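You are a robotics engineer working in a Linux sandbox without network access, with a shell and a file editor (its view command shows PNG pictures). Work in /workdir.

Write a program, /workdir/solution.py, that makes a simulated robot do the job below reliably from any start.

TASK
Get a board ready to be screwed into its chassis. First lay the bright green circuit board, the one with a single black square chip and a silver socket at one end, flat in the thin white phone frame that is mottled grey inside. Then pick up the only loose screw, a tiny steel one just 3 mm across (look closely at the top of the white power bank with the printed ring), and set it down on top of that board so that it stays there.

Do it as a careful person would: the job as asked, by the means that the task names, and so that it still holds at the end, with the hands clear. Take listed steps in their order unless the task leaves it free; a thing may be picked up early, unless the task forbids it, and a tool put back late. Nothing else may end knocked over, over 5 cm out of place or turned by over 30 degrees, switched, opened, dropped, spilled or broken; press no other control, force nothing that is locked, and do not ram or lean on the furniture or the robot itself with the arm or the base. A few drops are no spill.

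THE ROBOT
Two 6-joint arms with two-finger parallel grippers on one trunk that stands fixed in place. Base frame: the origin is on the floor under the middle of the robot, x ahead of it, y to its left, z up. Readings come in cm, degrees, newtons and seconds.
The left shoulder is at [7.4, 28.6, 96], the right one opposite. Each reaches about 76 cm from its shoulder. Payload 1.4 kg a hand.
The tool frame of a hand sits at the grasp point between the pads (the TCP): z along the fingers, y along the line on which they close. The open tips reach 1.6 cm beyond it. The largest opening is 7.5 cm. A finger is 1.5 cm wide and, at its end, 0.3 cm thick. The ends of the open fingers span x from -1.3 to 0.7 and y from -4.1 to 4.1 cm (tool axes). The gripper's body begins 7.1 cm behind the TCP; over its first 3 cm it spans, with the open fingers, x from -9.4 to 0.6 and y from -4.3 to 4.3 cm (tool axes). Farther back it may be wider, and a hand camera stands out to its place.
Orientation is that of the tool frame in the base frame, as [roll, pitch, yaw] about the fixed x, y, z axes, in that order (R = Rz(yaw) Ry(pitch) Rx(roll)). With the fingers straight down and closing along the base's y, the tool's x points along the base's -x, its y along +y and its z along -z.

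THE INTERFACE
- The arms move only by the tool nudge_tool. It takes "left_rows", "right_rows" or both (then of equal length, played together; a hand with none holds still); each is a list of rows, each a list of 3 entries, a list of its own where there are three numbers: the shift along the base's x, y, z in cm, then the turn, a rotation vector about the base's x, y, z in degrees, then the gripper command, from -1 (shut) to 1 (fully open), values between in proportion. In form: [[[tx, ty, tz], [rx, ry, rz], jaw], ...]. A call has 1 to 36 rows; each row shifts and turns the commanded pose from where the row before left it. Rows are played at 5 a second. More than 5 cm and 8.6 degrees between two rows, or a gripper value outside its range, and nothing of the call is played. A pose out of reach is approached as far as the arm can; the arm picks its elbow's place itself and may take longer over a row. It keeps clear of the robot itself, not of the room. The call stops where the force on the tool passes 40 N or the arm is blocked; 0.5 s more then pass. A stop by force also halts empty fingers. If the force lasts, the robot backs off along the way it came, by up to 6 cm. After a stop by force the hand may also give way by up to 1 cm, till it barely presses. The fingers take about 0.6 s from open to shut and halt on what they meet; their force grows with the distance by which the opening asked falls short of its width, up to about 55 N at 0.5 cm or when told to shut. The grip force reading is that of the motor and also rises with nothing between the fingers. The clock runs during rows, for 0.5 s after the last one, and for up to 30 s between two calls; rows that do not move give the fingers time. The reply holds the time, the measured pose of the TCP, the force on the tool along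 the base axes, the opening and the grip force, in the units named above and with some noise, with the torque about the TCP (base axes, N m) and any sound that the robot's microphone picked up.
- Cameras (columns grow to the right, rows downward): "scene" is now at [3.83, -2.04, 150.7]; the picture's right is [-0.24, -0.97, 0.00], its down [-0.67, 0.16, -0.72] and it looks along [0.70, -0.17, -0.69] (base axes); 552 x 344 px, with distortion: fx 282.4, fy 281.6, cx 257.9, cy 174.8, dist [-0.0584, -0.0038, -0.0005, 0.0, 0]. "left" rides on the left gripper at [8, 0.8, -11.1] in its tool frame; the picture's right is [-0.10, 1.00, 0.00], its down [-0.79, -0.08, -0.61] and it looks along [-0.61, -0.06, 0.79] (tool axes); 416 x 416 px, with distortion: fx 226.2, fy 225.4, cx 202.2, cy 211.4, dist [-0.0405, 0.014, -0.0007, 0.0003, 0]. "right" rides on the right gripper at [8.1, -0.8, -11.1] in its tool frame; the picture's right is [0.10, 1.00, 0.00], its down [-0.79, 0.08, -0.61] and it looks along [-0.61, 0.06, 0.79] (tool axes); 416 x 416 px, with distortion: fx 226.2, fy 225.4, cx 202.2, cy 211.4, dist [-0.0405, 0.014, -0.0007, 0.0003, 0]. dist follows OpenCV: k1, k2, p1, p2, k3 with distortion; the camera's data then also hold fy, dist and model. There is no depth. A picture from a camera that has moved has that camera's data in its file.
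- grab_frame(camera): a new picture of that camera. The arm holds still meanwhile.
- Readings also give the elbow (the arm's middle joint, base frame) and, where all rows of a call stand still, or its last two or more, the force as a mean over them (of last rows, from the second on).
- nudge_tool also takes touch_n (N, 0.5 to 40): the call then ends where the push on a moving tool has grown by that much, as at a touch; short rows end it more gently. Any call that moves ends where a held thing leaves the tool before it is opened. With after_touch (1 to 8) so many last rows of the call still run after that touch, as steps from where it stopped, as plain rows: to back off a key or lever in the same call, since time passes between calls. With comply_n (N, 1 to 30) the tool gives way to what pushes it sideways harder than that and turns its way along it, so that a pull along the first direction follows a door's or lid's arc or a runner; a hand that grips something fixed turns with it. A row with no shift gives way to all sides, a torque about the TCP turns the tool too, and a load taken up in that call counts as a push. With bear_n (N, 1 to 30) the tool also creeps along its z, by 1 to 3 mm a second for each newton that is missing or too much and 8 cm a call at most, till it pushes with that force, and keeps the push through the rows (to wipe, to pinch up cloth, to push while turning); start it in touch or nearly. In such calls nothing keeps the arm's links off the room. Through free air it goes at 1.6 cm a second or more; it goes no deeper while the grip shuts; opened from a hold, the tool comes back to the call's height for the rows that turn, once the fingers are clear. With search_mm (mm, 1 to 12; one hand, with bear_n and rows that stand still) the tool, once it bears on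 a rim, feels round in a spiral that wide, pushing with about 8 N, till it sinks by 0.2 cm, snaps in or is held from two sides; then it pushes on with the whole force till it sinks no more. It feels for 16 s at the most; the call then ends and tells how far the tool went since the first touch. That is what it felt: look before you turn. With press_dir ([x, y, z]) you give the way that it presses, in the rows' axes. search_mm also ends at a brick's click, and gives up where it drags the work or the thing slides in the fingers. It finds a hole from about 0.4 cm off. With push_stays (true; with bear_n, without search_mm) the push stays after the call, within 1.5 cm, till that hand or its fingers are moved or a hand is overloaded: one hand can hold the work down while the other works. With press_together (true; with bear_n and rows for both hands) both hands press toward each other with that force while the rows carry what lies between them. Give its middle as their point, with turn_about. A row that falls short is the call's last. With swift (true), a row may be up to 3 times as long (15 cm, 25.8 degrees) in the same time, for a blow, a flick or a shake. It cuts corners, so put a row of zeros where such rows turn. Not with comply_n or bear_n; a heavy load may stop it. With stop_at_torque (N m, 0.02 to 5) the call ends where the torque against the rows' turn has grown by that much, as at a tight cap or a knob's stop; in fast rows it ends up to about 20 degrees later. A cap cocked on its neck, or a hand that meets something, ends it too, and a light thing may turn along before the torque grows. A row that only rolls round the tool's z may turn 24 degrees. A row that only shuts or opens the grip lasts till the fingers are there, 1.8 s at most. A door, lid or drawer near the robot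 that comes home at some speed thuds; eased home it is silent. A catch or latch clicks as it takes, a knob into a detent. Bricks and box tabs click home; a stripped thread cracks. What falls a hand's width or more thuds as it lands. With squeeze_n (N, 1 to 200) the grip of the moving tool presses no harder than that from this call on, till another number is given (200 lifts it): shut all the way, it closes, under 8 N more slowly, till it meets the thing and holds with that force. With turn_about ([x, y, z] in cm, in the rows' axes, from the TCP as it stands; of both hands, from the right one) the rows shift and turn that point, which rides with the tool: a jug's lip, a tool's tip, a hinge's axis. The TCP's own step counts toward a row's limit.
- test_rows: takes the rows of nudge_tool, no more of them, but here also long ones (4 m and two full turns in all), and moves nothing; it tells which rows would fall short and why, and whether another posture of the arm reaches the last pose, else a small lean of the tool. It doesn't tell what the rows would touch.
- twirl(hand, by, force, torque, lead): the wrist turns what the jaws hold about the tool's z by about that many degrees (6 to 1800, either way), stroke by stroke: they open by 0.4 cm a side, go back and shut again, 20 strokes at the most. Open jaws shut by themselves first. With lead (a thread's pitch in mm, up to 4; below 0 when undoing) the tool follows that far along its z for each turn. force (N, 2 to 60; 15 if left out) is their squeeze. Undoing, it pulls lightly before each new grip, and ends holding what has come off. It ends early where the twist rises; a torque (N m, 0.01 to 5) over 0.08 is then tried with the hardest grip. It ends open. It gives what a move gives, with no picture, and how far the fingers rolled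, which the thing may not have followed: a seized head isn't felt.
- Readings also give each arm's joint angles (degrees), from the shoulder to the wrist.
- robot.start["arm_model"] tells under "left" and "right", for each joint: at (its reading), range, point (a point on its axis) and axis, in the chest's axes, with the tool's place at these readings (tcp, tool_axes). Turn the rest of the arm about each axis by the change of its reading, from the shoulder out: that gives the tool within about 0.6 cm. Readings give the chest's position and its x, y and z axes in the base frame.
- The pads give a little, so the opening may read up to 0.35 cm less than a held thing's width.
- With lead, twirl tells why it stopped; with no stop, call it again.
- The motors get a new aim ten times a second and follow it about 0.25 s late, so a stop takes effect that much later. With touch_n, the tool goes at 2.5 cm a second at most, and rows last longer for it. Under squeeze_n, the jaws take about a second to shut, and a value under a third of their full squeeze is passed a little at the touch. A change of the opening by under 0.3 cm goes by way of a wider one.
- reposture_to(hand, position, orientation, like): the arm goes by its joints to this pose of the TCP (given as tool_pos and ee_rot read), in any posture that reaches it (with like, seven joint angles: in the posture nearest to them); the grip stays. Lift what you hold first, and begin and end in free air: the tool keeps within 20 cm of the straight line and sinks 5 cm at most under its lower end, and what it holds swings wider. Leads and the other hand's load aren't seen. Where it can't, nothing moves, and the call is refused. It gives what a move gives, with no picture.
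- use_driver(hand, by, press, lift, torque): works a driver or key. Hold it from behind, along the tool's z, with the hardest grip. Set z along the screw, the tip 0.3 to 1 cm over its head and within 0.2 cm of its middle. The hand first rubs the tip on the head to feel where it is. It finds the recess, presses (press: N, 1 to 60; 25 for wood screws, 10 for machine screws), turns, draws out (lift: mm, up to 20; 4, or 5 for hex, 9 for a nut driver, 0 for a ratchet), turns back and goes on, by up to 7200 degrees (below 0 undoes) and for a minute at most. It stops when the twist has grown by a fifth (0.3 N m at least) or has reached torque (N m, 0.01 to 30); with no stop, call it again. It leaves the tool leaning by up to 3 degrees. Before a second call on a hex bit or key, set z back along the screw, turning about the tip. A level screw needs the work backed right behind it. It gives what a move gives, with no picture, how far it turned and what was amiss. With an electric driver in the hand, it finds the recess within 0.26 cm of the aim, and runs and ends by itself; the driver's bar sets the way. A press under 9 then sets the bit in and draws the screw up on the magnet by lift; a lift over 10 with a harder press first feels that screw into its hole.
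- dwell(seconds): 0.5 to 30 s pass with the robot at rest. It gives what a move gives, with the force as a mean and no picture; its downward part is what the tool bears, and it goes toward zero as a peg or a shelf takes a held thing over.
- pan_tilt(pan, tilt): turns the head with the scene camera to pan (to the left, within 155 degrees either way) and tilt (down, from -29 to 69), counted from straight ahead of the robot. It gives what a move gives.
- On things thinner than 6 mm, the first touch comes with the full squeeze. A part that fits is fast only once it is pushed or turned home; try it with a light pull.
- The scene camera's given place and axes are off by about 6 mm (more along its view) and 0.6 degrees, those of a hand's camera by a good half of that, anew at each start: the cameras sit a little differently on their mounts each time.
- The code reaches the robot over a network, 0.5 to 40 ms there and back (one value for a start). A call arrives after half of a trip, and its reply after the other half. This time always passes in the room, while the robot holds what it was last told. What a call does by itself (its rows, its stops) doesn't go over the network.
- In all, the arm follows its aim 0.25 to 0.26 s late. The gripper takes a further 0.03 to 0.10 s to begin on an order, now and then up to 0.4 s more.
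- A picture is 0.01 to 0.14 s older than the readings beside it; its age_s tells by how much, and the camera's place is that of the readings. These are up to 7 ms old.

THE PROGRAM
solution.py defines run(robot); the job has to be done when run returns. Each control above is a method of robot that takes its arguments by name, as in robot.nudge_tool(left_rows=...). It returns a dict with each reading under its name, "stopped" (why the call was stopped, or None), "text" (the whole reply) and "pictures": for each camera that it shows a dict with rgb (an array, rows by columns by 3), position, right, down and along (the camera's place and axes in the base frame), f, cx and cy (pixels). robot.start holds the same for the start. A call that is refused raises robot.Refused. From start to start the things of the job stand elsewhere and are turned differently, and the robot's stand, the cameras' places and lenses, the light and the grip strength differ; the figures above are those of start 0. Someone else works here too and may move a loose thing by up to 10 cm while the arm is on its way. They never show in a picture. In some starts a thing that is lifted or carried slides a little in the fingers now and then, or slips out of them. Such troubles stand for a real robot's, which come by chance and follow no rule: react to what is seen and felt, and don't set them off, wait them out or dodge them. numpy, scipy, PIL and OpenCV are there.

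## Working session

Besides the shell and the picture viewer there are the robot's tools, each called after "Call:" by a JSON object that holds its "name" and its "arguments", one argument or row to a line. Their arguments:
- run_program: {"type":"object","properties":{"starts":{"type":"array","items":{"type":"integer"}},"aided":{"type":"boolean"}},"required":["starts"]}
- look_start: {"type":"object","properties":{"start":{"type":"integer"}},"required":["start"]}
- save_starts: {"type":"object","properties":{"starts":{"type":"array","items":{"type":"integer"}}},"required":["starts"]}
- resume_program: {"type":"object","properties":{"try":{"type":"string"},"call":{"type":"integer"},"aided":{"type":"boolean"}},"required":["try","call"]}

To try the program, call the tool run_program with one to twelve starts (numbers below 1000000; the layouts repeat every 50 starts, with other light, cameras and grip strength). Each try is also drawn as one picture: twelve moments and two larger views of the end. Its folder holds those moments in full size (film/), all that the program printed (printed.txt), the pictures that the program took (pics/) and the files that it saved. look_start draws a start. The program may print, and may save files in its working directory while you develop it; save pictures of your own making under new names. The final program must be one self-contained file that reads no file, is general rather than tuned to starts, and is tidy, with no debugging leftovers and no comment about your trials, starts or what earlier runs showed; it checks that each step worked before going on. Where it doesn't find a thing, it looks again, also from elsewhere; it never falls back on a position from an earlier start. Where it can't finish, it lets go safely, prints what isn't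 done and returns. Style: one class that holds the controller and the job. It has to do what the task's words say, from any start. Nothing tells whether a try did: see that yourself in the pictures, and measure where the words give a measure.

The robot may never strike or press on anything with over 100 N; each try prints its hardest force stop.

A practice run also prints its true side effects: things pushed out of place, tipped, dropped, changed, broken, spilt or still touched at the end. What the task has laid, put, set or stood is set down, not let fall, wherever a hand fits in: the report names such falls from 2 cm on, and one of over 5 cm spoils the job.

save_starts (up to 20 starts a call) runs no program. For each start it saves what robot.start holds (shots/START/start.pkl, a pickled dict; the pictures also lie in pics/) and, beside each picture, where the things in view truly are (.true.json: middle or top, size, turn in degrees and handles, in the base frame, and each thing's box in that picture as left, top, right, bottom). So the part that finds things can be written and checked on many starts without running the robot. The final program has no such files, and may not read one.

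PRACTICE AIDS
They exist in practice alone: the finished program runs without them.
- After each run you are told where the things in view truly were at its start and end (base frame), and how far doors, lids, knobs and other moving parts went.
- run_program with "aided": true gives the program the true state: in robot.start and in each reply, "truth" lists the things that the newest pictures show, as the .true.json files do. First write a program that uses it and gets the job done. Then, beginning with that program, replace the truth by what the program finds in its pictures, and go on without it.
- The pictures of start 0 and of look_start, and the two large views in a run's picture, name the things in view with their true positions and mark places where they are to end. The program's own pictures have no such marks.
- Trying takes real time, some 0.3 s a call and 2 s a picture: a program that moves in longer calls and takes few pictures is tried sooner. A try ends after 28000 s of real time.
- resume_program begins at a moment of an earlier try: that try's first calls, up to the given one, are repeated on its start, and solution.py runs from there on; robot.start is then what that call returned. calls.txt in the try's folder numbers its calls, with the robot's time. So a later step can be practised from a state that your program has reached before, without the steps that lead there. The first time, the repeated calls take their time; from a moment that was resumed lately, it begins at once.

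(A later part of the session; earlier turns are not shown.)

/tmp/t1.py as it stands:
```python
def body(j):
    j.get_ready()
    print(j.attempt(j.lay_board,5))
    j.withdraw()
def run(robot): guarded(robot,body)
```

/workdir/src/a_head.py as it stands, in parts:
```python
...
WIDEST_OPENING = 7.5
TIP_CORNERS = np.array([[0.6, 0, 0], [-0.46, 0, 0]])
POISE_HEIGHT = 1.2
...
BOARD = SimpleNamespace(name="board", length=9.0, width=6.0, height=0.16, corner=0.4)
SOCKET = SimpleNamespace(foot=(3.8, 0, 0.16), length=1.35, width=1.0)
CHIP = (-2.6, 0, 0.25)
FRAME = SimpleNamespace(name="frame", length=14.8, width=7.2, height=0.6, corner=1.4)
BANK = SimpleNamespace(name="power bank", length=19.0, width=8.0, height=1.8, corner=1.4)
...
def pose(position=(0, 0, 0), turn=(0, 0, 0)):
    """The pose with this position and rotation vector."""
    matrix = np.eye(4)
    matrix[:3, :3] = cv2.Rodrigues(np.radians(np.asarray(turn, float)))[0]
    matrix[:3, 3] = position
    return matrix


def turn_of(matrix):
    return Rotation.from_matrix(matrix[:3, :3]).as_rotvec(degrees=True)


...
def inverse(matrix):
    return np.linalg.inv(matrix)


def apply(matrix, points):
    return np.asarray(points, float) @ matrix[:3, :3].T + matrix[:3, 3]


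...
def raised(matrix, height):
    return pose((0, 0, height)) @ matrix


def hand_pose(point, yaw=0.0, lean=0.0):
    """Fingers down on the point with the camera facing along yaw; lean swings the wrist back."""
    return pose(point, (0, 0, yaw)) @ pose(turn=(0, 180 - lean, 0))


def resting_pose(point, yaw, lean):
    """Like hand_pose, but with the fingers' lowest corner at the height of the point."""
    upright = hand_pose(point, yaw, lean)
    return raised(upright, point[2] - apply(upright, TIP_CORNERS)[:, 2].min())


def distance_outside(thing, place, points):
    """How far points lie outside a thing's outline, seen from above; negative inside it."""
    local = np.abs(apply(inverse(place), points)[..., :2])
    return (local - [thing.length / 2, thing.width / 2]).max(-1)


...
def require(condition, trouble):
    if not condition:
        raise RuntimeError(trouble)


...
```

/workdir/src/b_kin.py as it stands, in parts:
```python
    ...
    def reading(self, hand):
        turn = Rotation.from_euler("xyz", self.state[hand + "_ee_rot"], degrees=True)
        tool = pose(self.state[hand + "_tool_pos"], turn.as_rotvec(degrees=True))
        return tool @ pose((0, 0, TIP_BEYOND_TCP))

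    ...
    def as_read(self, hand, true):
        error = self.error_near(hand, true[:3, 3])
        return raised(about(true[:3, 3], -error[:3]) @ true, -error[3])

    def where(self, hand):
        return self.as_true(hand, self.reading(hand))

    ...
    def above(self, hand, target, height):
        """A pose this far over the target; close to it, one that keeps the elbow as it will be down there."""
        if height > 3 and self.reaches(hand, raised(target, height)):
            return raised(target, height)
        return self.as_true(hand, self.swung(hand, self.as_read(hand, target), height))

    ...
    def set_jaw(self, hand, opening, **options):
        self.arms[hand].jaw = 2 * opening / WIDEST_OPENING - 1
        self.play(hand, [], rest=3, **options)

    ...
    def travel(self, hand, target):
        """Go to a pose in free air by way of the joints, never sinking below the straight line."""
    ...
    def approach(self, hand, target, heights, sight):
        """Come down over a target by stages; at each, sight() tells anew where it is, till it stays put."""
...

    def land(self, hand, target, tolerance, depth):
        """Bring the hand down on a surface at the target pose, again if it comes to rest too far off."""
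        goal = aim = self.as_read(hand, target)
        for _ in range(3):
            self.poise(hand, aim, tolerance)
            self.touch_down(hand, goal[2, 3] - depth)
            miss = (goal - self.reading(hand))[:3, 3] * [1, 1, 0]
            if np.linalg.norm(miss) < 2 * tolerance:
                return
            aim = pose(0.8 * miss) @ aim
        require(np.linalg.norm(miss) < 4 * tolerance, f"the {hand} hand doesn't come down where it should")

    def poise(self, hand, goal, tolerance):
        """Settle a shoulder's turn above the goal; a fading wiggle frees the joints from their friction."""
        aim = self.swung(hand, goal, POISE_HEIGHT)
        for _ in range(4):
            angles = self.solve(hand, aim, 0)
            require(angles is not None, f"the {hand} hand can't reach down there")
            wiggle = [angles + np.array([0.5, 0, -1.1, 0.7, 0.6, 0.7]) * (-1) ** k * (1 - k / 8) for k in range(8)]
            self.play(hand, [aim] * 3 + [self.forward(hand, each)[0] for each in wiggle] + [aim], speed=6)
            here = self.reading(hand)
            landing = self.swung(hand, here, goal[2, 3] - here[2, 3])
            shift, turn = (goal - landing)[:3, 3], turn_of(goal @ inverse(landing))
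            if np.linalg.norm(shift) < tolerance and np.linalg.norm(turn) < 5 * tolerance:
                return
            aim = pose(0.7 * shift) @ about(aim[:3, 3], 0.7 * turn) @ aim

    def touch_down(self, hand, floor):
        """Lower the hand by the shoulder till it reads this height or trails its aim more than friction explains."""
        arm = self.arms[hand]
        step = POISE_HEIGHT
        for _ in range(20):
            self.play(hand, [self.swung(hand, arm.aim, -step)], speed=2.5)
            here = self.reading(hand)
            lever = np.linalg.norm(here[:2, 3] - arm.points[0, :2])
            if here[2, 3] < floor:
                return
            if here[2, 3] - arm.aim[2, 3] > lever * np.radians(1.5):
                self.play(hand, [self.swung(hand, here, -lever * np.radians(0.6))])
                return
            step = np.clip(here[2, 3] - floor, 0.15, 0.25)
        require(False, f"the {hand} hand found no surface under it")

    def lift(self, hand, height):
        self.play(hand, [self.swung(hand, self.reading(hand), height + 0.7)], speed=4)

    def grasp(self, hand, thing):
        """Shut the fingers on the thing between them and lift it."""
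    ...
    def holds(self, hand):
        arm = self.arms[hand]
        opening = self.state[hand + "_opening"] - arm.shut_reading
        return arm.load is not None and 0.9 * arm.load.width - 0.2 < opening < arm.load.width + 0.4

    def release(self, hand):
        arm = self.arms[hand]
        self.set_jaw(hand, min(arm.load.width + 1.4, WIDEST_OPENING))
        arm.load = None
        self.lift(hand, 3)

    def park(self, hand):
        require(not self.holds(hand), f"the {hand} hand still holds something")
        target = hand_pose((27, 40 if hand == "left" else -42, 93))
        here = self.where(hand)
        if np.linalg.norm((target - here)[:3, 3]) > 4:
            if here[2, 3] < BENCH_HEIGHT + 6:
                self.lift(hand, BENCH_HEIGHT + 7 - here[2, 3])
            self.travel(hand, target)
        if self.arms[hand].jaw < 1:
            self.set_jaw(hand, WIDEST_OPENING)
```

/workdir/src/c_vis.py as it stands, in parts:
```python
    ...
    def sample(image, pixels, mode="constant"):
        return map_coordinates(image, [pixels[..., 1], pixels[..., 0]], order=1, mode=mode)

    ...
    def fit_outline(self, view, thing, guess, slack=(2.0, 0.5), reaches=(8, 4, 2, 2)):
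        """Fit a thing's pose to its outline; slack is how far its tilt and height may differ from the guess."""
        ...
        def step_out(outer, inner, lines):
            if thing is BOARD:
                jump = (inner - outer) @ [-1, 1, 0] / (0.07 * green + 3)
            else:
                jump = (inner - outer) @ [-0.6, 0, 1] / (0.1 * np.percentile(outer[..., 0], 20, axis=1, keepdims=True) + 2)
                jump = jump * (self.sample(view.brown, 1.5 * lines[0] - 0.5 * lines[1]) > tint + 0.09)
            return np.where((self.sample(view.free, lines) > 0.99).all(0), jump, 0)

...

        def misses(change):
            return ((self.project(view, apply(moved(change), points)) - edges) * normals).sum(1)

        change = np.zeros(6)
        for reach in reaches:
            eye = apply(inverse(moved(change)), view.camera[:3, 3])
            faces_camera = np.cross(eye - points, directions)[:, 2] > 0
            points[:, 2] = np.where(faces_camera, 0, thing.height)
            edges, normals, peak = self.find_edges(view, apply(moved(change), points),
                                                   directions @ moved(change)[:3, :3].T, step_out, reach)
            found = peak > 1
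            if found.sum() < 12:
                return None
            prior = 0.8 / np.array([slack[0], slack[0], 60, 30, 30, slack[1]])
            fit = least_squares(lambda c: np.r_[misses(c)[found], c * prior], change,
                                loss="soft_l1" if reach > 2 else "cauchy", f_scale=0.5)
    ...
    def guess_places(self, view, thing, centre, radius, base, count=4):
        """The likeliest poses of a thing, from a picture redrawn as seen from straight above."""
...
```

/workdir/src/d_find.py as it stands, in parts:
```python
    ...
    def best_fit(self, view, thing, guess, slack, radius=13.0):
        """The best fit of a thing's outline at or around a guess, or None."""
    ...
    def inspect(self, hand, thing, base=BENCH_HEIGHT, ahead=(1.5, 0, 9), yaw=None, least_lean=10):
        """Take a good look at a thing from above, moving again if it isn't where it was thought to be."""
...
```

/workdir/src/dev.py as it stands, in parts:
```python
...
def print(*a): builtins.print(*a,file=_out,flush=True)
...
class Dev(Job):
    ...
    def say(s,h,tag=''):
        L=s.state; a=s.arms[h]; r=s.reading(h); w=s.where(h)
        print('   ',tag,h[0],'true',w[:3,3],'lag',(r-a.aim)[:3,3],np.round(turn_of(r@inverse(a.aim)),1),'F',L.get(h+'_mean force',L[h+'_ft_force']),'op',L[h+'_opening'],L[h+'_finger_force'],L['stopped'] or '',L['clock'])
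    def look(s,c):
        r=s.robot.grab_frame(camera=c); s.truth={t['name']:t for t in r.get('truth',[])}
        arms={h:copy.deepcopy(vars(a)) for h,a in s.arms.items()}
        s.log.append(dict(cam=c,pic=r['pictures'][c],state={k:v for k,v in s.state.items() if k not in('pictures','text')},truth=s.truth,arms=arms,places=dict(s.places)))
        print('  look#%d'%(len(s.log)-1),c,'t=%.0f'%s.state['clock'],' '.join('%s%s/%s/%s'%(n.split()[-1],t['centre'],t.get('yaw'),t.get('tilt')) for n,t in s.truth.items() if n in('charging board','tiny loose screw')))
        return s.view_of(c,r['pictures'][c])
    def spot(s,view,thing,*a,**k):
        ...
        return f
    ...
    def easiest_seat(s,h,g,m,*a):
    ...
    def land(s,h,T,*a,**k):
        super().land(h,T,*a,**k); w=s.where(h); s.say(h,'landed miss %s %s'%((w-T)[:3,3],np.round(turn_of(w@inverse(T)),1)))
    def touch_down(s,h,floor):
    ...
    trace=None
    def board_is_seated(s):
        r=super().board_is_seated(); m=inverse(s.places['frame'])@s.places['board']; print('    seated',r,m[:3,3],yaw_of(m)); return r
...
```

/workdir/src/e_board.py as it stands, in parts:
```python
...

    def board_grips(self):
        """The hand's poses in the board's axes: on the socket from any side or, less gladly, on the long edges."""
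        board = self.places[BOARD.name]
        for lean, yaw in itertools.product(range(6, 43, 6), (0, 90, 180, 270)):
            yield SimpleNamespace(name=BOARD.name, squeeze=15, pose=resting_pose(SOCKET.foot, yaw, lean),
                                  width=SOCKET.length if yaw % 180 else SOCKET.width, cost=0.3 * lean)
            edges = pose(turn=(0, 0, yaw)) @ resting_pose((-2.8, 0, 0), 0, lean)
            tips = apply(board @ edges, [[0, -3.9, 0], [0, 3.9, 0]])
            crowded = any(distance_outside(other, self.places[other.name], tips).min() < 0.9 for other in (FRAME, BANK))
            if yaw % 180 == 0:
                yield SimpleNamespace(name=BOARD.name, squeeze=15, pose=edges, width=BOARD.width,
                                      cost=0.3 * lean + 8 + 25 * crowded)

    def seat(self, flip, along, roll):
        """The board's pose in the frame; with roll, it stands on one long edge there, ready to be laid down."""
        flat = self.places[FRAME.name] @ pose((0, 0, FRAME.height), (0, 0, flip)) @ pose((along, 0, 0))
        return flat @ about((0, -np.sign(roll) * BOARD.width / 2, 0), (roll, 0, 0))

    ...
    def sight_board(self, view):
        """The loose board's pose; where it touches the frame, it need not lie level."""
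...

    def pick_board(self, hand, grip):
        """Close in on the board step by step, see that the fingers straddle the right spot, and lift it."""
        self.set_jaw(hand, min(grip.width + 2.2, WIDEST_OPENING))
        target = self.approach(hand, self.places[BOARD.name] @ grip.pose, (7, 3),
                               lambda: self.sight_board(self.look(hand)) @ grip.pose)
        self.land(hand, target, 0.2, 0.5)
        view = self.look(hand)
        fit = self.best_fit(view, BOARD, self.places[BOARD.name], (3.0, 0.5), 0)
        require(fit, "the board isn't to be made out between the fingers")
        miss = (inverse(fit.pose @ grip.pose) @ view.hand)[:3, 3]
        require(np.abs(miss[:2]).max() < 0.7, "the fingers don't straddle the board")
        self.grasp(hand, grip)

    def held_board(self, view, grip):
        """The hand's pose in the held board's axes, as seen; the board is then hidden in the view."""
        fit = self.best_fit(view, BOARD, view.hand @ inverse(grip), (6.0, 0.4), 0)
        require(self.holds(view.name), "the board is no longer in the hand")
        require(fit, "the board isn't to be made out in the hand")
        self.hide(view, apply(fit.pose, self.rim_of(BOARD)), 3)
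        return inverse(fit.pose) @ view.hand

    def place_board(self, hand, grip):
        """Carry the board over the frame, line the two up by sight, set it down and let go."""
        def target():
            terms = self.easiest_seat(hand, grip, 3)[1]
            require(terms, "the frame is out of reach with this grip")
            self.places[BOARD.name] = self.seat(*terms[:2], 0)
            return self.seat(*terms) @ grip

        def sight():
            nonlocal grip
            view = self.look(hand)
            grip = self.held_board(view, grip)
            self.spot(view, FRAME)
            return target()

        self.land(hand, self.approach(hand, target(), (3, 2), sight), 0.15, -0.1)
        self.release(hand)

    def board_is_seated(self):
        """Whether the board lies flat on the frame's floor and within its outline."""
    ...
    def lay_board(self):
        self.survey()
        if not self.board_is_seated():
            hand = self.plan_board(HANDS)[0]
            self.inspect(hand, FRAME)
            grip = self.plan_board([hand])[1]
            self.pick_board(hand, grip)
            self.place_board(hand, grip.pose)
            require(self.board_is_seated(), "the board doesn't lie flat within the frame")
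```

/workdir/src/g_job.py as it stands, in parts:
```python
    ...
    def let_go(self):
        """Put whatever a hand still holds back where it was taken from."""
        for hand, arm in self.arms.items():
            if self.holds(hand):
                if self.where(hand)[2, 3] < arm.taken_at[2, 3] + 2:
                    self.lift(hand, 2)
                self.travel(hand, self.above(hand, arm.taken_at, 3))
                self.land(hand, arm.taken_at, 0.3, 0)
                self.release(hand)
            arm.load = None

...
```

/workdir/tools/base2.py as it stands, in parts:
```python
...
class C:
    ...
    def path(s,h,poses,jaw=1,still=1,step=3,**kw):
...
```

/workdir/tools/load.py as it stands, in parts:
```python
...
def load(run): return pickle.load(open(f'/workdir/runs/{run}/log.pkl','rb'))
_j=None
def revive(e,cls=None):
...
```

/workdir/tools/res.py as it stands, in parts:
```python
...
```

View /workdir/view/a.png

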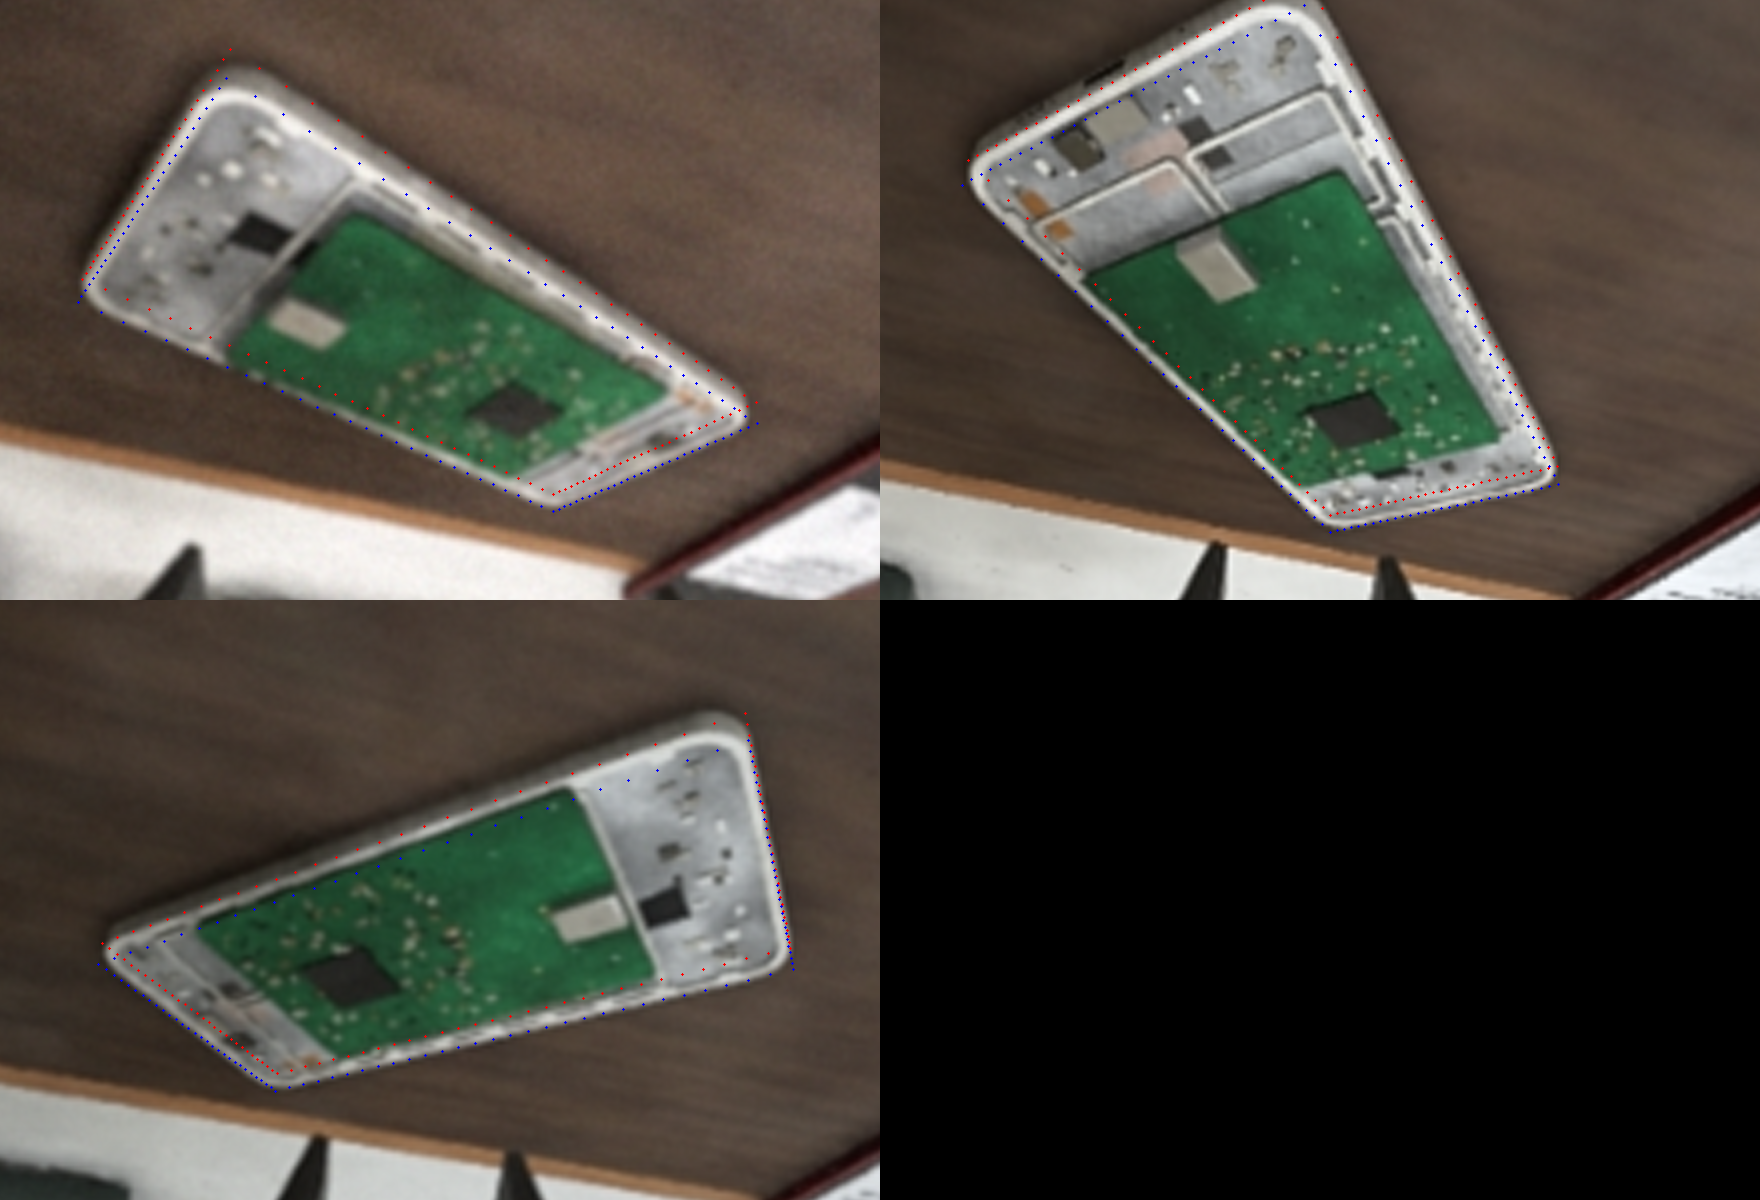

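```bash
cd /workdir && cp src/c_vis.py /tmp/c_vis.bak && python3 - <<'E'
p='/workdir/src/c_vis.py'; s=open(p).read()
s=s.replace('''            return np.where((self.sample(view.free, lines)''','''            if thing is FRAME:
                white = inner.min(-1)
                rim = (white - outer.min(-1)) / 10 * (white / white.max(1, keepdims=True).clip(1)) ** 5
                jump = np.where(faces_camera[:, None] & (reach < 9), rim, jump)
            return np.where((self.sample(view.free, lines)''')
s=s.replace('''np.where(faces_camera, 0, thing.height)''','''np.where(faces_camera & (thing is not FRAME), 0, thing.height)''')
open(p,'w').write(s)
E
python3 /tmp/s2.py
```

```text
016_start10 8 eye [ 10.92 -14.86  13.11] err in frame [ 0.11  0.07 -0.  ] dz -0.33 [-0.44  0.6   0.39]
016_start7 8 eye [-8.7  16.19 12.67] err in frame [-0.01  0.01 -0.  ] dz -0.26 [-0.45  0.59  0.12]
017_start0 9 eye [-13.63   8.55  15.56] err in frame [ 0.  -0.1 -0. ] dz -0.28 [-0.05  0.28 -0.14]
017_start10 9 eye [ 11.18 -14.54  13.26] err in frame [ 0.19  0.05 -0.  ] dz -0.39 [-0.66  0.76  1.39]
017_start19 10 eye [  4.55 -16.09  15.43] err in frame [-0.  0. -0.] dz -0.12 [-0.91  0.6   0.78]
021_start0 14 eye [-14.59   8.56  13.89] err in frame [ 0.05 -0.01 -0.  ] dz -0.24 [ 0.01  0.09 -0.06]
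021_start10 17 eye [ 10.95 -15.    13.42] err in frame [ 0.12  0.03 -0.  ] dz -0.38 [-1.19  0.84  0.88]
021_start12 13 eye [ 8.24 15.2  14.11] err in frame [-0.   -0.08 -0.  ] dz -0.25 [ 1.    0.63 -1.56]
021_start12 15 eye [ 8.   15.2  15.71] err in frame [ 0.01 -0.07 -0.  ] dz -0.28 [ 1.05  0.7  -1.58]
021_start2 29 eye [ 5.42 10.92 18.19] err in frame [-0.01  0.1  -0.  ] dz -0.28 [ 1.24 -0.02  0.3 ]
```

```bash
cd /workdir && sed -i 's/length=14.8, width=7.2/length=14.9, width=7.3/' src/a_head.py && python3 /tmp/s2.py; cat > /tmp/s3.py <<'E'
exec(open('/workdir/tools/load.py').read())
import collections
res=collections.defaultdict(list)
for run in sorted(os.listdir('runs')):
  if run<'016' or not os.path.exists(f'runs/{run}/log.pkl'): continue
  for k,e in enumerate(load(run)):
    if 'white phone frame' not in e['truth']: continue
    j,v=revive(e); f=e['truth']['white phone frame']; P=pose(np.array(f['centre'])-[0,0,.3],(0,0,f['yaw']))
    if e['cam']=='scene':
        v.pivot=P[:3,3]; gs=j.guess_places(v,FRAME,(52,-4),42,76); g=min(gs,key=lambda g:np.linalg.norm(g[1][:3,3]-P[:3,3]))
        r=j.fit_outline(v,FRAME,g[1],(.3,.3),(3,2,2)); res['scene'].append('%.2f/%.2f/%.0f'%(g[0],r.support,r.strain))
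    elif e['arms'][e['cam']]['load'] is None and np.linalg.norm(v.pivot-P[:3,3])<13 and v.pivot[2]>81:
        r=j.best_fit(v,FRAME,e['places']['frame'],(4,1.2)); res['hand'].append('%.2f/%.2f'%(r.support,r.seen) if r else 'NONE %s %d'%(run,k))
for k,v in res.items(): print(k,' '.join(v))
E
python3 /tmp/s3.py
```

```text
016_start10 8 eye [ 10.96 -15.06  13.16] err in frame [ 0.1   0.07 -0.  ] dz -0.23 [-0.18  0.5   0.29]
016_start7 8 eye [-8.73 16.39 12.7 ] err in frame [ 0.    0.01 -0.  ] dz -0.16 [-0.2   0.52  0.04]
017_start0 9 eye [-13.68   8.74  15.73] err in frame [ 0.02 -0.09 -0.  ] dz -0.13 [ 0.22  0.05 -0.25]
017_start10 9 eye [ 11.21 -14.74  13.33] err in frame [ 0.18  0.04 -0.  ] dz -0.29 [-0.41  0.64  1.3 ]
017_start19 10 eye [  4.55 -16.3   15.44] err in frame [-0. -0. -0.] dz -0.01 [-0.56  0.57  0.76]
021_start0 14 eye [-14.67   8.74  14.05] err in frame [ 0.07 -0.01 -0.  ] dz -0.11 [ 0.26 -0.1  -0.17]
021_start10 17 eye [ 10.99 -15.2   13.47] err in frame [ 0.11  0.02 -0.  ] dz -0.28 [-0.93  0.75  0.78]
021_start12 13 eye [ 8.26 15.4  14.15] err in frame [-0.01 -0.07 -0.  ] dz -0.15 [ 0.69  0.58 -1.49]
021_start12 15 eye [ 8.01 15.43 15.74] err in frame [ 0.01 -0.06 -0.  ] dz -0.17 [ 0.71  0.63 -1.5 ]
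021_start2 29 eye [ 5.39 11.17 18.24] err in frame [-0.02  0.1  -0.  ] dz -0.14 [ 0.74 -0.15  0.38]
scene 0.93/1.00/3 0.93/1.00/4 0.96/1.00/2 0.96/1.00/2 0.92/1.00/6 0.93/1.00/6 0.92/1.00/3 0.94/1.00/3 0.96/1.00/9 0.97/1.00/3 0.82/1.00/3 0.92/1.00/7 0.93/1.00/8 0.88/1.00/8 0.87/1.00/8 0.95/1.00/2 0.97/1.00/9 0.96/1.00/4 0.79/0.99/4 0.97/1.00/3 0.96/1.00/4 0.92/1.00/6 0.95/1.00/5 0.93/1.00/3 0.93/1.00/4 0.92/1.00/6 0.92/1.00/6 0.92/1.00/6 0.93/1.00/8 0.93/1.00/8 0.94/1.00/10 0.96/1.00/5 0.95/1.00/5 0.95/1.00/5 0.95/1.00/5 0.77/1.00/9 0.76/0.96/5 0.76/0.99/6 0.92/1.00/3 0.93/1.00/3 0.81/1.00/2 0.82/1.00/3 0.84/1.00/2 0.93/1.00/5 0.94/1.00/5 0.94/1.00/5 0.94/1.00/5 0.94/1.00/5
hand 1.00/1.00 1.00/1.00 1.00/1.00 1.00/1.00 1.00/1.00 1.00/0.96 1.00/1.00 1.00/0.99 1.00/1.00 1.00/1.00 1.00/1.00 1.00/0.94 1.00/0.90 1.00/0.89 1.00/1.00 1.00/1.00 1.00/1.00 1.00/1.00 1.00/1.00 1.00/1.00 1.00/1.00 1.00/1.00 1.00/1.00 1.00/1.00 1.00/1.00 1.00/1.00 1.00/1.00 1.00/1.00 1.00/1.00 1.00/1.00 1.00/1.00 1.00/1.00 1.00/1.00 1.00/1.00 1.00/0.55 1.00/1.00 1.00/0.55 1.00/0.83 0.99/0.71 0.98/0.84 0.97/0.74 1.00/1.00 1.00/1.00 1.00/1.00 1.00/0.98 1.00/0.97 0.93/0.90 1.00/1.00 1.00/1.00 0.95/0.95 1.00/1.00 1.00/0.96 0.99/0.88 1.00/1.00 1.00/1.00 1.00/1.00 1.00/1.00 1.00/1.00
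```

```bash
cd /workdir && python3 - <<'E'
p='/workdir/src/a_head.py'; s=open(p).read()
a=s.index('def resting_pose('); b=s.index('def distance_outside(')
s=s[:a]+'''def resting_pose(point, yaw, lean):
    """Like hand_pose, but resting at the point's height, with the part of the pads that comes lowest around it."""
    hand = hand_pose(point, yaw, lean) @ pose((-min(0.15 + lean / 75, 0.55), 0, 0))
    return raised(hand, point[2] - apply(hand, TIP_CORNERS)[:, 2].min())


'''+s[b:]
s=s.replace("SOCKET = SimpleNamespace(foot=(3.8, 0, 0.16)","SOCKET = SimpleNamespace(foot=(3.7, 0, 0.16)")
open(p,'w').write(s)

p='/workdir/src/b_kin.py'; s=open(p).read()
a=s.index('    def land('); b=s.index('    def poise(')
s=s[:a]+'''    def land(self, hand, target, tolerance, depth, sight=None):
        """Bring the hand down on a surface, again till it rests within tolerance along and across its fingers."""
        drift = np.zeros(3)
        for _ in range(5):
            aim = pose(-drift) @ self.as_read(hand, target)
            self.poise(hand, aim, min(tolerance) / 2)
            self.touch_down(hand, aim[2, 3] - depth)
            drift += 0.7 * ((self.reading(hand) - aim)[:3, 3] * [1, 1, 0] - drift)
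            target = sight() if sight else target
            miss = (self.where(hand) - target)[:2, 3]
            across = target[:2, 1] / np.linalg.norm(target[:2, 1])
            if abs(miss @ [across[1], -across[0]]) < tolerance[0] and abs(miss @ across) < tolerance[1]:
                return
            self.lift(hand, POISE_HEIGHT)
        require(False, f"the {hand} hand doesn't come down where it should")

'''+s[b:]
s=s.replace("step = np.clip(here[2, 3] - floor, 0.15, 0.25)","step = np.clip(here[2, 3] - floor, 0.2, 0.35)")
open(p,'w').write(s)

p='/workdir/src/g_job.py'; s=open(p).read()
s=s.replace("self.land(hand, arm.taken_at, 0.3, 0)","self.land(hand, arm.taken_at, (1.5, 1.5), 0.1)")
open(p,'w').write(s)

p='/workdir/src/e_board.py'; s=open(p).read()
a=s.index('    def board_grips('); b=s.index('    def seat(')
s=s[:a]+'''    def board_grips(self):
        """The ways to hold the board, by its long edges or by its socket, with the hand's pose in its axes."""
        def grip(hand, width, cost):
            return SimpleNamespace(name=BOARD.name, squeeze=15, pose=hand, width=width, cost=cost + 0.3 * lean)

        for lean, yaw in itertools.product(range(6, 43, 6), (0, 180)):
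            yield grip(resting_pose(SOCKET.foot, yaw + 90, lean), SOCKET.length, 0)
            yield grip(resting_pose(SOCKET.foot, yaw, lean), SOCKET.width, 12)
            for along in (0, -3):
                hand = pose(turn=(0, 0, yaw)) @ resting_pose((along, 0, 0), 0, lean)
                tips = apply(self.places[BOARD.name] @ hand, [[0, -3.9, 0], [0, 3.9, 0]])
                if all(distance_outside(other, self.places[other.name], tips).min() > 1 for other in (FRAME, BANK)):
                    yield grip(hand, BOARD.width, abs(along))

'''+s[b:]
a=s.index('    def pick_board('); b=s.index('    def board_is_seated(')
s=s[:a]+'''    def pick_board(self, hand, grip):
        """Close in on the board by sight till the fingers straddle the right spot, and lift it."""
        def sight():
            return self.sight_board(self.look(hand)) @ grip.pose

        self.set_jaw(hand, min(grip.width + 2.2, WIDEST_OPENING))
        target = self.approach(hand, self.places[BOARD.name] @ grip.pose, (7, 3), sight)
        self.land(hand, target, (0.7 if grip.width == BOARD.width else 0.35, 0.6), 0.5, sight)
        self.grasp(hand, grip)

    def held_board(self, hand, grip):
        """The hand's pose in the axes of the board that it holds, as its camera sees them."""
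        view = self.look(hand)
        fit = self.best_fit(view, BOARD, view.hand @ inverse(grip), (6.0, 0.4), 0)
        require(self.holds(hand), "the board is no longer in the hand")
        require(fit, "the board isn't to be made out in the hand")
        return inverse(fit.pose) @ view.hand

    def seating_pose(self, hand, grip):
        """The hand's pose that seats the board, and the pose in which the board then lies."""
        terms = self.easiest_seat(hand, grip, 3)[1]
        require(terms, "the frame is out of reach with this grip")
        return self.seat(*terms) @ grip, self.seat(*terms[:2], 0)

    def sight_seat(self, hand, grip):
        """Look at the frame from where the hand will hold the board, which then hides it."""
        def sight():
            self.spot(self.look(hand), FRAME)
            return self.seating_pose(hand, grip)[0]

        self.approach(hand, self.seating_pose(hand, grip)[0], (7, 3), sight)
        self.lift(hand, 4)

    def place_board(self, hand, grip):
        """Carry the board over the frame, see how it sits in the fingers, set it down and let go."""
        self.travel(hand, self.above(hand, self.seating_pose(hand, grip)[0], 2.5))
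        target, self.places[BOARD.name] = self.seating_pose(hand, self.held_board(hand, grip))
        self.land(hand, target, (0.3, 0.3), 0.05)
        self.release(hand)

'''+s[b:]
s=s.replace('''            self.pick_board(hand, grip)
''','''            self.sight_seat(hand, grip.pose)
            self.pick_board(hand, grip)
''')
s=s.replace('''            self.inspect(hand, FRAME)
''','''            self.set_jaw(hand, WIDEST_OPENING)
            self.inspect(hand, FRAME)
''') if False else s
open(p,'w').write(s)

p='/workdir/src/dev.py'; s=open(p).read()
s=s.replace('''        super().land(h,T,*a,**k); w=s.where(h); s.say(h,'landed miss %s %s'%((w-T)[:3,3],np.round(turn_of(w@inverse(T)),1)))''','''        a=list(a)
        if len(a)>2:
            sg=a[2]
            def sg2():
                nonlocal T
                T=sg(); print('    sighted miss',apply(inverse(T),s.where(h)[:3,3])); return T
            a[2]=sg2
        super().land(h,T,*a,**k); w=s.where(h); s.say(h,'landed miss %s %s'%((w-T)[:3,3],np.round(turn_of(w@inverse(T)),1)))''')
open(p,'w').write(s)
E
sed -i 's/lay_board,5/lay_board,10/' /tmp/t1.py; ./build.sh src/dev.py /tmp/t1.py
```

```text
(no output)
```

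Call:
{"name": "run_program", "arguments": {
  "starts": [4,8,9,10,12,13,34,7],
  "aided": true
}}

```text
start 4: the program ran to its end; ended at 375 s after 225 calls; force stops 0; side effects: none; picture: runs/022_start4/film.png
truly, at the start (base frame, cm): charging board middle [53.5, -16.9, 76.3], turned -58.0 degrees; white phone frame middle [62.5, -3.6, 76.3], turned -16.0 degrees; wireless power bank middle [52.9, 15.0, 76.9], turned 0.0 degrees; power bank button middle [55.4, 6.9, 77.9], slid to -0.0 (shut 0.0, open 0.2)
truly, at the end (base frame, cm): charging board middle [62.5, -3.7, 76.9], turned -17.0 degrees; white phone frame middle [62.5, -3.5, 76.3], turned -17.0 degrees; wireless power bank middle [52.9, 15.0, 76.9], turned 0.0 degrees
truly, parts that move: power bank button slides from 0 (shut) to 2 (open) mm: -0 at the start, -0 to -0 on the way, -0 at the end; hot plate dial turns from -50 (shut) to 50 (open) degrees: -50 at the start, -50 to -50 on the way, -50 at the end; hot plate power button slides from 0 (shut) to 2 (open) mm: -0 at the start, -0 to -0 on the way, -0 at the end; charger lid turns from 0 (shut) to 105 (open) degrees: -0 at the start, -0 to -0 on the way, -0 at the end

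start 8: the program ran to its end; ended at 87 s after 45 calls; force stops 0; side effects: none; picture: runs/022_start8/film.png
truly, at the start (base frame, cm): charging board middle [40.8, -30.0, 76.3], turned -30.0 degrees; white phone frame middle [43.8, -10.6, 76.3], turned 44.0 degrees; wireless power bank middle [47.9, 10.0, 76.9], turned 0.0 degrees; power bank button middle [50.4, 1.9, 77.9], slid to -0.0 (shut 0.0, open 0.2); red opened phone middle [68.5, 2.0, 76.4], turned -90.0 degrees
truly, at the end (base frame, cm): charging board middle [43.5, -10.9, 76.9], turned 44.0 degrees; white phone frame middle [43.8, -10.6, 76.3], turned 44.0 degrees; wireless power bank middle [47.9, 10.0, 76.9], turned 0.0 degrees
truly, parts that move: power bank button slides from 0 (shut) to 2 (open) mm: -0 at the start, -0 to -0 on the way, -0 at the end; hot plate dial turns from -50 (shut) to 50 (open) degrees: -50 at the start, -50 to -50 on the way, -50 at the end; charger lid turns from 0 (shut) to 105 (open) degrees: -0 at the start, -0 to -0 on the way, -0 at the end; hot plate power button slides from 0 (shut) to 2 (open) mm: -0 at the start, -0 to -0 on the way, -0 at the end

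start 9: the program ran to its end; ended at 793 s after 408 calls; force stops 0; side effects: none; picture: runs/022_start9/film.png
truly, at the start (base frame, cm): charging board middle [41.1, -3.6, 76.3], turned -122.0 degrees; white phone frame middle [65.4, 0.0, 76.3], turned -23.0 degrees; wireless power bank middle [47.9, 20.0, 76.9], turned 0.0 degrees; red opened phone middle [68.5, 12.0, 76.4], turned -90.0 degrees
truly, at the end (base frame, cm): charging board middle [45.3, -5.9, 76.3], turned -124.0 degrees; white phone frame middle [65.4, 0.0, 76.3], turned -23.0 degrees; wireless power bank middle [47.9, 20.0, 76.9], turned 0.0 degrees
truly, parts that move: hot plate dial turns from -50 (shut) to 50 (open) degrees: -50 at the start, -50 to -50 on the way, -50 at the end; charger lid turns from 0 (shut) to 105 (open) degrees: -0 at the start, -0 to -0 on the way, -0 at the end; alcohol spray bottle trigger turns from 0 (shut) to 20 (open) degrees: -0 at the start, -0 to -0 on the way, -0 at the end; hot plate power button slides from 0 (shut) to 2 (open) mm: -0 at the start, -0 to -0 on the way, -0 at the end

start 10: the program ran to its end; ended at 94 s after 44 calls; force stops 0; side effects: none; picture: runs/022_start10/film.png
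truly, at the start (base frame, cm): charging board middle [42.5, -17.8, 76.3], turned 171.0 degrees; white phone frame middle [69.4, -8.6, 76.3], turned -107.0 degrees; wireless power bank middle [52.9, 15.0, 76.9], turned 0.0 degrees; power bank button middle [55.4, 6.9, 77.9], slid to -0.0 (shut 0.0, open 0.2)
truly, at the end (base frame, cm): charging board middle [69.1, -8.9, 76.9], turned -106.0 degrees; white phone frame middle [69.3, -8.5, 76.3], turned -107.0 degrees; wireless power bank middle [52.9, 15.0, 76.9], turned 0.0 degrees
truly, parts that move: power bank button slides from 0 (shut) to 2 (open) mm: -0 at the start, -0 to -0 on the way, -0 at the end; hot plate dial turns from -50 (shut) to 50 (open) degrees: -50 at the start, -50 to -50 on the way, -50 at the end; charger lid turns from 0 (shut) to 105 (open) degrees: -0 at the start, -0 to -0 on the way, -0 at the end; hot plate power button slides from 0 (shut) to 2 (open) mm: -0 at the start, -0 to -0 on the way, -0 at the end; charger power button slides from 0 (shut) to 2 (open) mm: -0 at the start, -0 to -0 on the way, -0 at the end

start 12: the program ran to its end; ended at 88 s after 47 calls; force stops 0; side effects: none; picture: runs/022_start12/film.png
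truly, at the start (base frame, cm): charging board middle [52.3, -21.3, 76.3], turned 74.0 degrees; white phone frame middle [68.0, -17.9, 76.3], turned 133.0 degrees; wireless power bank middle [52.9, 10.0, 76.9], turned 0.0 degrees; power bank button middle [55.4, 1.9, 77.9], slid to -0.0 (shut 0.0, open 0.2)
truly, at the end (base frame, cm): charging board middle [63.2, -11.0, 76.9], turned 134.0 degrees; white phone frame middle [63.4, -11.0, 76.3], turned 133.0 degrees; wireless power bank middle [52.9, 10.0, 76.9], turned 0.0 degrees
truly, parts that move: power bank button slides from 0 (shut) to 2 (open) mm: -0 at the start, -0 to -0 on the way, -0 at the end; hot plate dial turns from -50 (shut) to 50 (open) degrees: -50 at the start, -50 to -50 on the way, -50 at the end; charger lid turns from 0 (shut) to 105 (open) degrees: -0 at the start, -0 to -0 on the way, -0 at the end; charger power button slides from 0 (shut) to 2 (open) mm: -0 at the start, -0 to -0 on the way, -0 at the end; hot plate power button slides from 0 (shut) to 2 (open) mm: -0 at the start, -0 to -0 on the way, -0 at the end

start 13: the program ran to its end; ended at 310 s after 182 calls; force stops 0; side effects: none; picture: runs/022_start13/film.png
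truly, at the start (base frame, cm): charging board middle [48.6, -29.5, 76.3], turned -152.0 degrees; white phone frame middle [66.5, -6.5, 76.3], turned 87.0 degrees; power bank button middle [50.4, 6.9, 77.9], slid to -0.0 (shut 0.0, open 0.2); wireless power bank middle [47.9, 15.0, 76.9], turned 0.0 degrees; red opened phone middle [68.5, 7.0, 76.4], turned -90.0 degrees
truly, at the end (base frame, cm): charging board middle [66.8, -6.4, 76.9], turned -93.0 degrees; white phone frame middle [66.6, -6.4, 76.3], turned 87.0 degrees; wireless power bank middle [47.9, 15.0, 76.9], turned 0.0 degrees; power bank button middle [50.4, 6.9, 77.9], slid to -0.0 (shut 0.0, open 0.2)
truly, parts that move: power bank button slides from 0 (shut) to 2 (open) mm: -0 at the start, -0 to -0 on the way, -0 at the end; hot plate dial turns from -50 (shut) to 50 (open) degrees: -50 at the start, -50 to -50 on the way, -50 at the end; hot plate power button slides from 0 (shut) to 2 (open) mm: -0 at the start, -0 to -0 on the way, -0 at the end; charger lid turns from 0 (shut) to 105 (open) degrees: -0 at the start, -0 to -0 on the way, -0 at the end; alcohol spray bottle trigger turns from 0 (shut) to 20 (open) degrees: -0 at the start, -0 to -0 on the way, -0 at the end; charger power button slides from 0 (shut) to 2 (open) mm: -0 at the start, -0 to -0 on the way, -0 at the end

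start 34: the program ran to its end; ended at 102 s after 59 calls; force stops 0; side effects: none; picture: runs/022_start34/film.png
truly, at the start (base frame, cm): charging board middle [45.4, -20.0, 76.3], turned 54.0 degrees; white phone frame middle [59.3, -0.8, 76.3], turned -165.0 degrees; power bank button middle [45.4, 11.9, 77.9], slid to -0.0 (shut 0.0, open 0.2); wireless power bank middle [42.9, 20.0, 76.9], turned 0.0 degrees; red opened phone middle [63.5, 12.0, 76.4], turned -90.0 degrees
truly, at the end (base frame, cm): charging board middle [59.5, -0.9, 76.9], turned 15.0 degrees; white phone frame middle [59.4, -1.0, 76.3], turned -165.0 degrees; wireless power bank middle [42.9, 20.0, 76.9], turned 0.0 degrees; power bank button middle [45.4, 11.9, 77.9], slid to -0.0 (shut 0.0, open 0.2)
truly, parts that move: power bank button slides from 0 (shut) to 2 (open) mm: -0 at the start, -0 to -0 on the way, -0 at the end; hot plate dial turns from -50 (shut) to 50 (open) degrees: -50 at the start, -50 to -50 on the way, -50 at the end; hot plate power button slides from 0 (shut) to 2 (open) mm: -0 at the start, -0 to -0 on the way, -0 at the end; charger lid turns from 0 (shut) to 105 (open) degrees: -0 at the start, -0 to -0 on the way, -0 at the end; alcohol spray bottle trigger turns from 0 (shut) to 20 (open) degrees: -0 at the start, -0 to -0 on the way, -0 at the end; charger power button slides from 0 (shut) to 2 (open) mm: -0 at the start, -0 to -0 on the way, -0 at the end

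start 7: the program ran to its end; ended at 92 s after 46 calls; force stops 0; side effects: none; picture: runs/022_start7/film.png
truly, at the start (base frame, cm): charging board middle [58.9, -24.5, 76.3], turned 177.0 degrees; white phone frame middle [67.5, -8.5, 76.3], turned 86.0 degrees; wireless power bank middle [52.9, 15.0, 76.9], turned 0.0 degrees; power bank button middle [55.4, 6.9, 77.9], slid to -0.0 (shut 0.0, open 0.2)
truly, at the end (base frame, cm): charging board middle [67.3, -8.7, 76.9], turned -94.0 degrees; white phone frame middle [67.5, -8.5, 76.3], turned 86.0 degrees; wireless power bank middle [52.9, 15.0, 76.9], turned 0.0 degrees
truly, parts that move: power bank button slides from 0 (shut) to 2 (open) mm: -0 at the start, -0 to -0 on the way, -0 at the end; hot plate dial turns from -50 (shut) to 50 (open) degrees: -50 at the start, -50 to -50 on the way, -50 at the end; hot plate power button slides from 0 (shut) to 2 (open) mm: -0 at the start, -0 to -0 on the way, -0 at the end; charger lid turns from 0 (shut) to 105 (open) degrees: -0 at the start, -0 to -0 on the way, -0 at the end; charger power button slides from 0 (shut) to 2 (open) mm: -0 at the start, -0 to -0 on the way, -0 at the end
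```

```bash
cd /workdir && python3 tools/res.py 022 | sed 's/lay_board: //g; s/; the commanded pose is now the measured one//g; s/the right hand stopped: stopped in//g' | cut -c1-700; grep -E "plan|jaw 0.0|lay_board|sighted|look|trace" runs/022_start9/out.txt | cut -c1-170 | sed -n 3,42p
```

```text
022_start4 along 0.06 across -0.19 dz 0.60 yaw 0 ['the frame is out of reach with this grip', 'the frame is out of reach with this grip', 'the frame is out of reach with this grip', 'the frame is out of reach with this grip', 'True']
022_start7 along -0.21 across 0.19 dz 0.60 yaw 0 ['True']
022_start8 along -0.42 across -0.01 dz 0.60 yaw 0 ['True']
022_start9 along 0.50 across -0.66 dz 1.30 yaw -2 ["the board isn't to be made out in the hand", "the board isn't to be made out in the hand", "the board isn't to be made out in the hand", "the board isn't to be made out in the hand", 'the left hand stopped: stopped in row 3 (left hand): the held thing left the tool', "the board isn't to be made out in the hand", "the board isn't to be made out in the hand", "the board isn't to be made out in the hand", "the board isn't to be made out in the hand", "the board isn't to be made out in the hand", 'False']
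022_start10 along 0.44 across -0.07 dz 0.60 yaw 1 ['True']
022_start12 along 0.14 across 0.15 dz 0.60 yaw 1 ['True']
022_start13 along 0.01 across -0.20 dz 0.60 yaw 0 [' row 7 (right hand): the held thing left the tool', ' row 21 (right hand): the held thing left the tool', "the board doesn't lie flat within the frame", 'True']
022_start34 along -0.12 across -0.07 dz 0.60 yaw 0 ['True']
  look#0 scene t=21 board[41.1, -3.6, 76.3]/-122.0/0
plan left w 6.0 [-2.59  0.    0.4 ] face -0 lean 42 6.9s
  look#1 left t=34 board[41.1, -3.6, 76.3]/-122.0/0
plan left w 6.0 [-2.59  0.    0.4 ] face -0 lean 42 4.2s
  look#2 left t=40 board[41.1, -3.6, 76.3]/-122.0/0
  look#3 left t=42 board[41.1, -3.6, 76.3]/-122.0/0
  look#4 left t=50 board[41.1, -3.6, 76.3]/-122.0/0
  look#5 left t=51 board[41.1, -3.6, 76.3]/-122.0/0
    trace z-floor/aim-floor 1.05/0.50 0.70/0.15 0.52/-0.20 0.50/-0.55 0.49/-0.90 0.54/-0.02
  look#6 left t=61 board[41.1, -3.6, 76.3]/-122.0/0
    sighted miss [-0.06  0.12  0.03]
    jaw 0.0 l true [42.27 -2.06 76.41] lag [ 0.3  -0.19  0.55] [-0.5 -0.8 -0. ] F [1.61, -0.54, 1.52] op 5.92 11.3  63.4
  look#7 left t=70 board[65.4, -0.8, 79.2]/-25.0/7
lay_board: the board isn't to be made out in the hand
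    trace z-floor/aim-floor 0.64/0.10 0.35/-0.25 0.09/-0.60 0.09/-0.80 0.07/-1.00 0.06/-1.20 0.05/-1.40 0.09/-0.46
  look#8 scene t=99 board[41.4, -3.8, 76.3]/-123.0/0
plan left w 6.0 [-2.56  0.    0.35] face -0 lean 36 6.4s
  look#9 left t=113 board[41.4, -3.8, 76.3]/-123.0/0
plan left w 6.0 [-2.59  0.    0.4 ] face -0 lean 42 3.8s
  look#10 left t=118 board[41.4, -3.8, 76.3]/-123.0/0
  look#11 left t=120 board[41.4, -3.8, 76.3]/-123.0/0
  look#12 left t=128 board[41.4, -3.8, 76.3]/-123.0/0
  look#13 left t=130 board[41.4, -3.8, 76.3]/-123.0/0
    trace z-floor/aim-floor 0.79/0.50 0.69/0.15 0.49/-0.20 0.48/-0.55 0.47/-0.90 0.52/-0.04
  look#14 left t=140 board[41.4, -3.8, 76.3]/-123.0/0
    sighted miss [-0.05  0.16  0.02]
    jaw 0.0 l true [42.52 -2.21 76.42] lag [ 0.28 -0.16  0.56] [-0.4 -0.7 -0. ] F [0.91, 0.14, 1.47] op 5.91 13.4  142.1
  look#15 left t=149 board[65.8, -1.0, 79.5]/-24.0/6
lay_board: the board isn't to be made out in the hand
    trace z-floor/aim-floor 0.63/0.10 0.31/-0.25 0.08/-0.56 0.07/-0.76 0.07/-0.96 0.06/-1.16 0.02/-1.36 0.13/-0.49
  look#16 scene t=179 board[41.5, -4.1, 76.3]/-123.0/0
plan left w 6.0 [-2.56  0.    0.35] face -0 lean 36 5.7s
  look#17 left t=190 board[41.5, -4.1, 76.3]/-123.0/0
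plan left w 6.0 [-2.59  0.    0.4 ] face -0 lean 42 3.9s
  look#18 left t=196 board[41.5, -4.1, 76.3]/-123.0/0
  look#19 left t=197 board[41.5, -4.1, 76.3]/-123.0/0
  look#20 left t=206 board[41.5, -4.1, 76.3]/-123.0/0
  look#21 left t=208 board[41.5, -4.1, 76.3]/-123.0/0
    trace z-floor/aim-floor 1.06/0.50 0.70/0.15 0.55/-0.20 0.54/-0.55 0.52/-0.90 0.61/0.00
  look#22 left t=217 board[41.5, -4.1, 76.3]/-123.0/0
```

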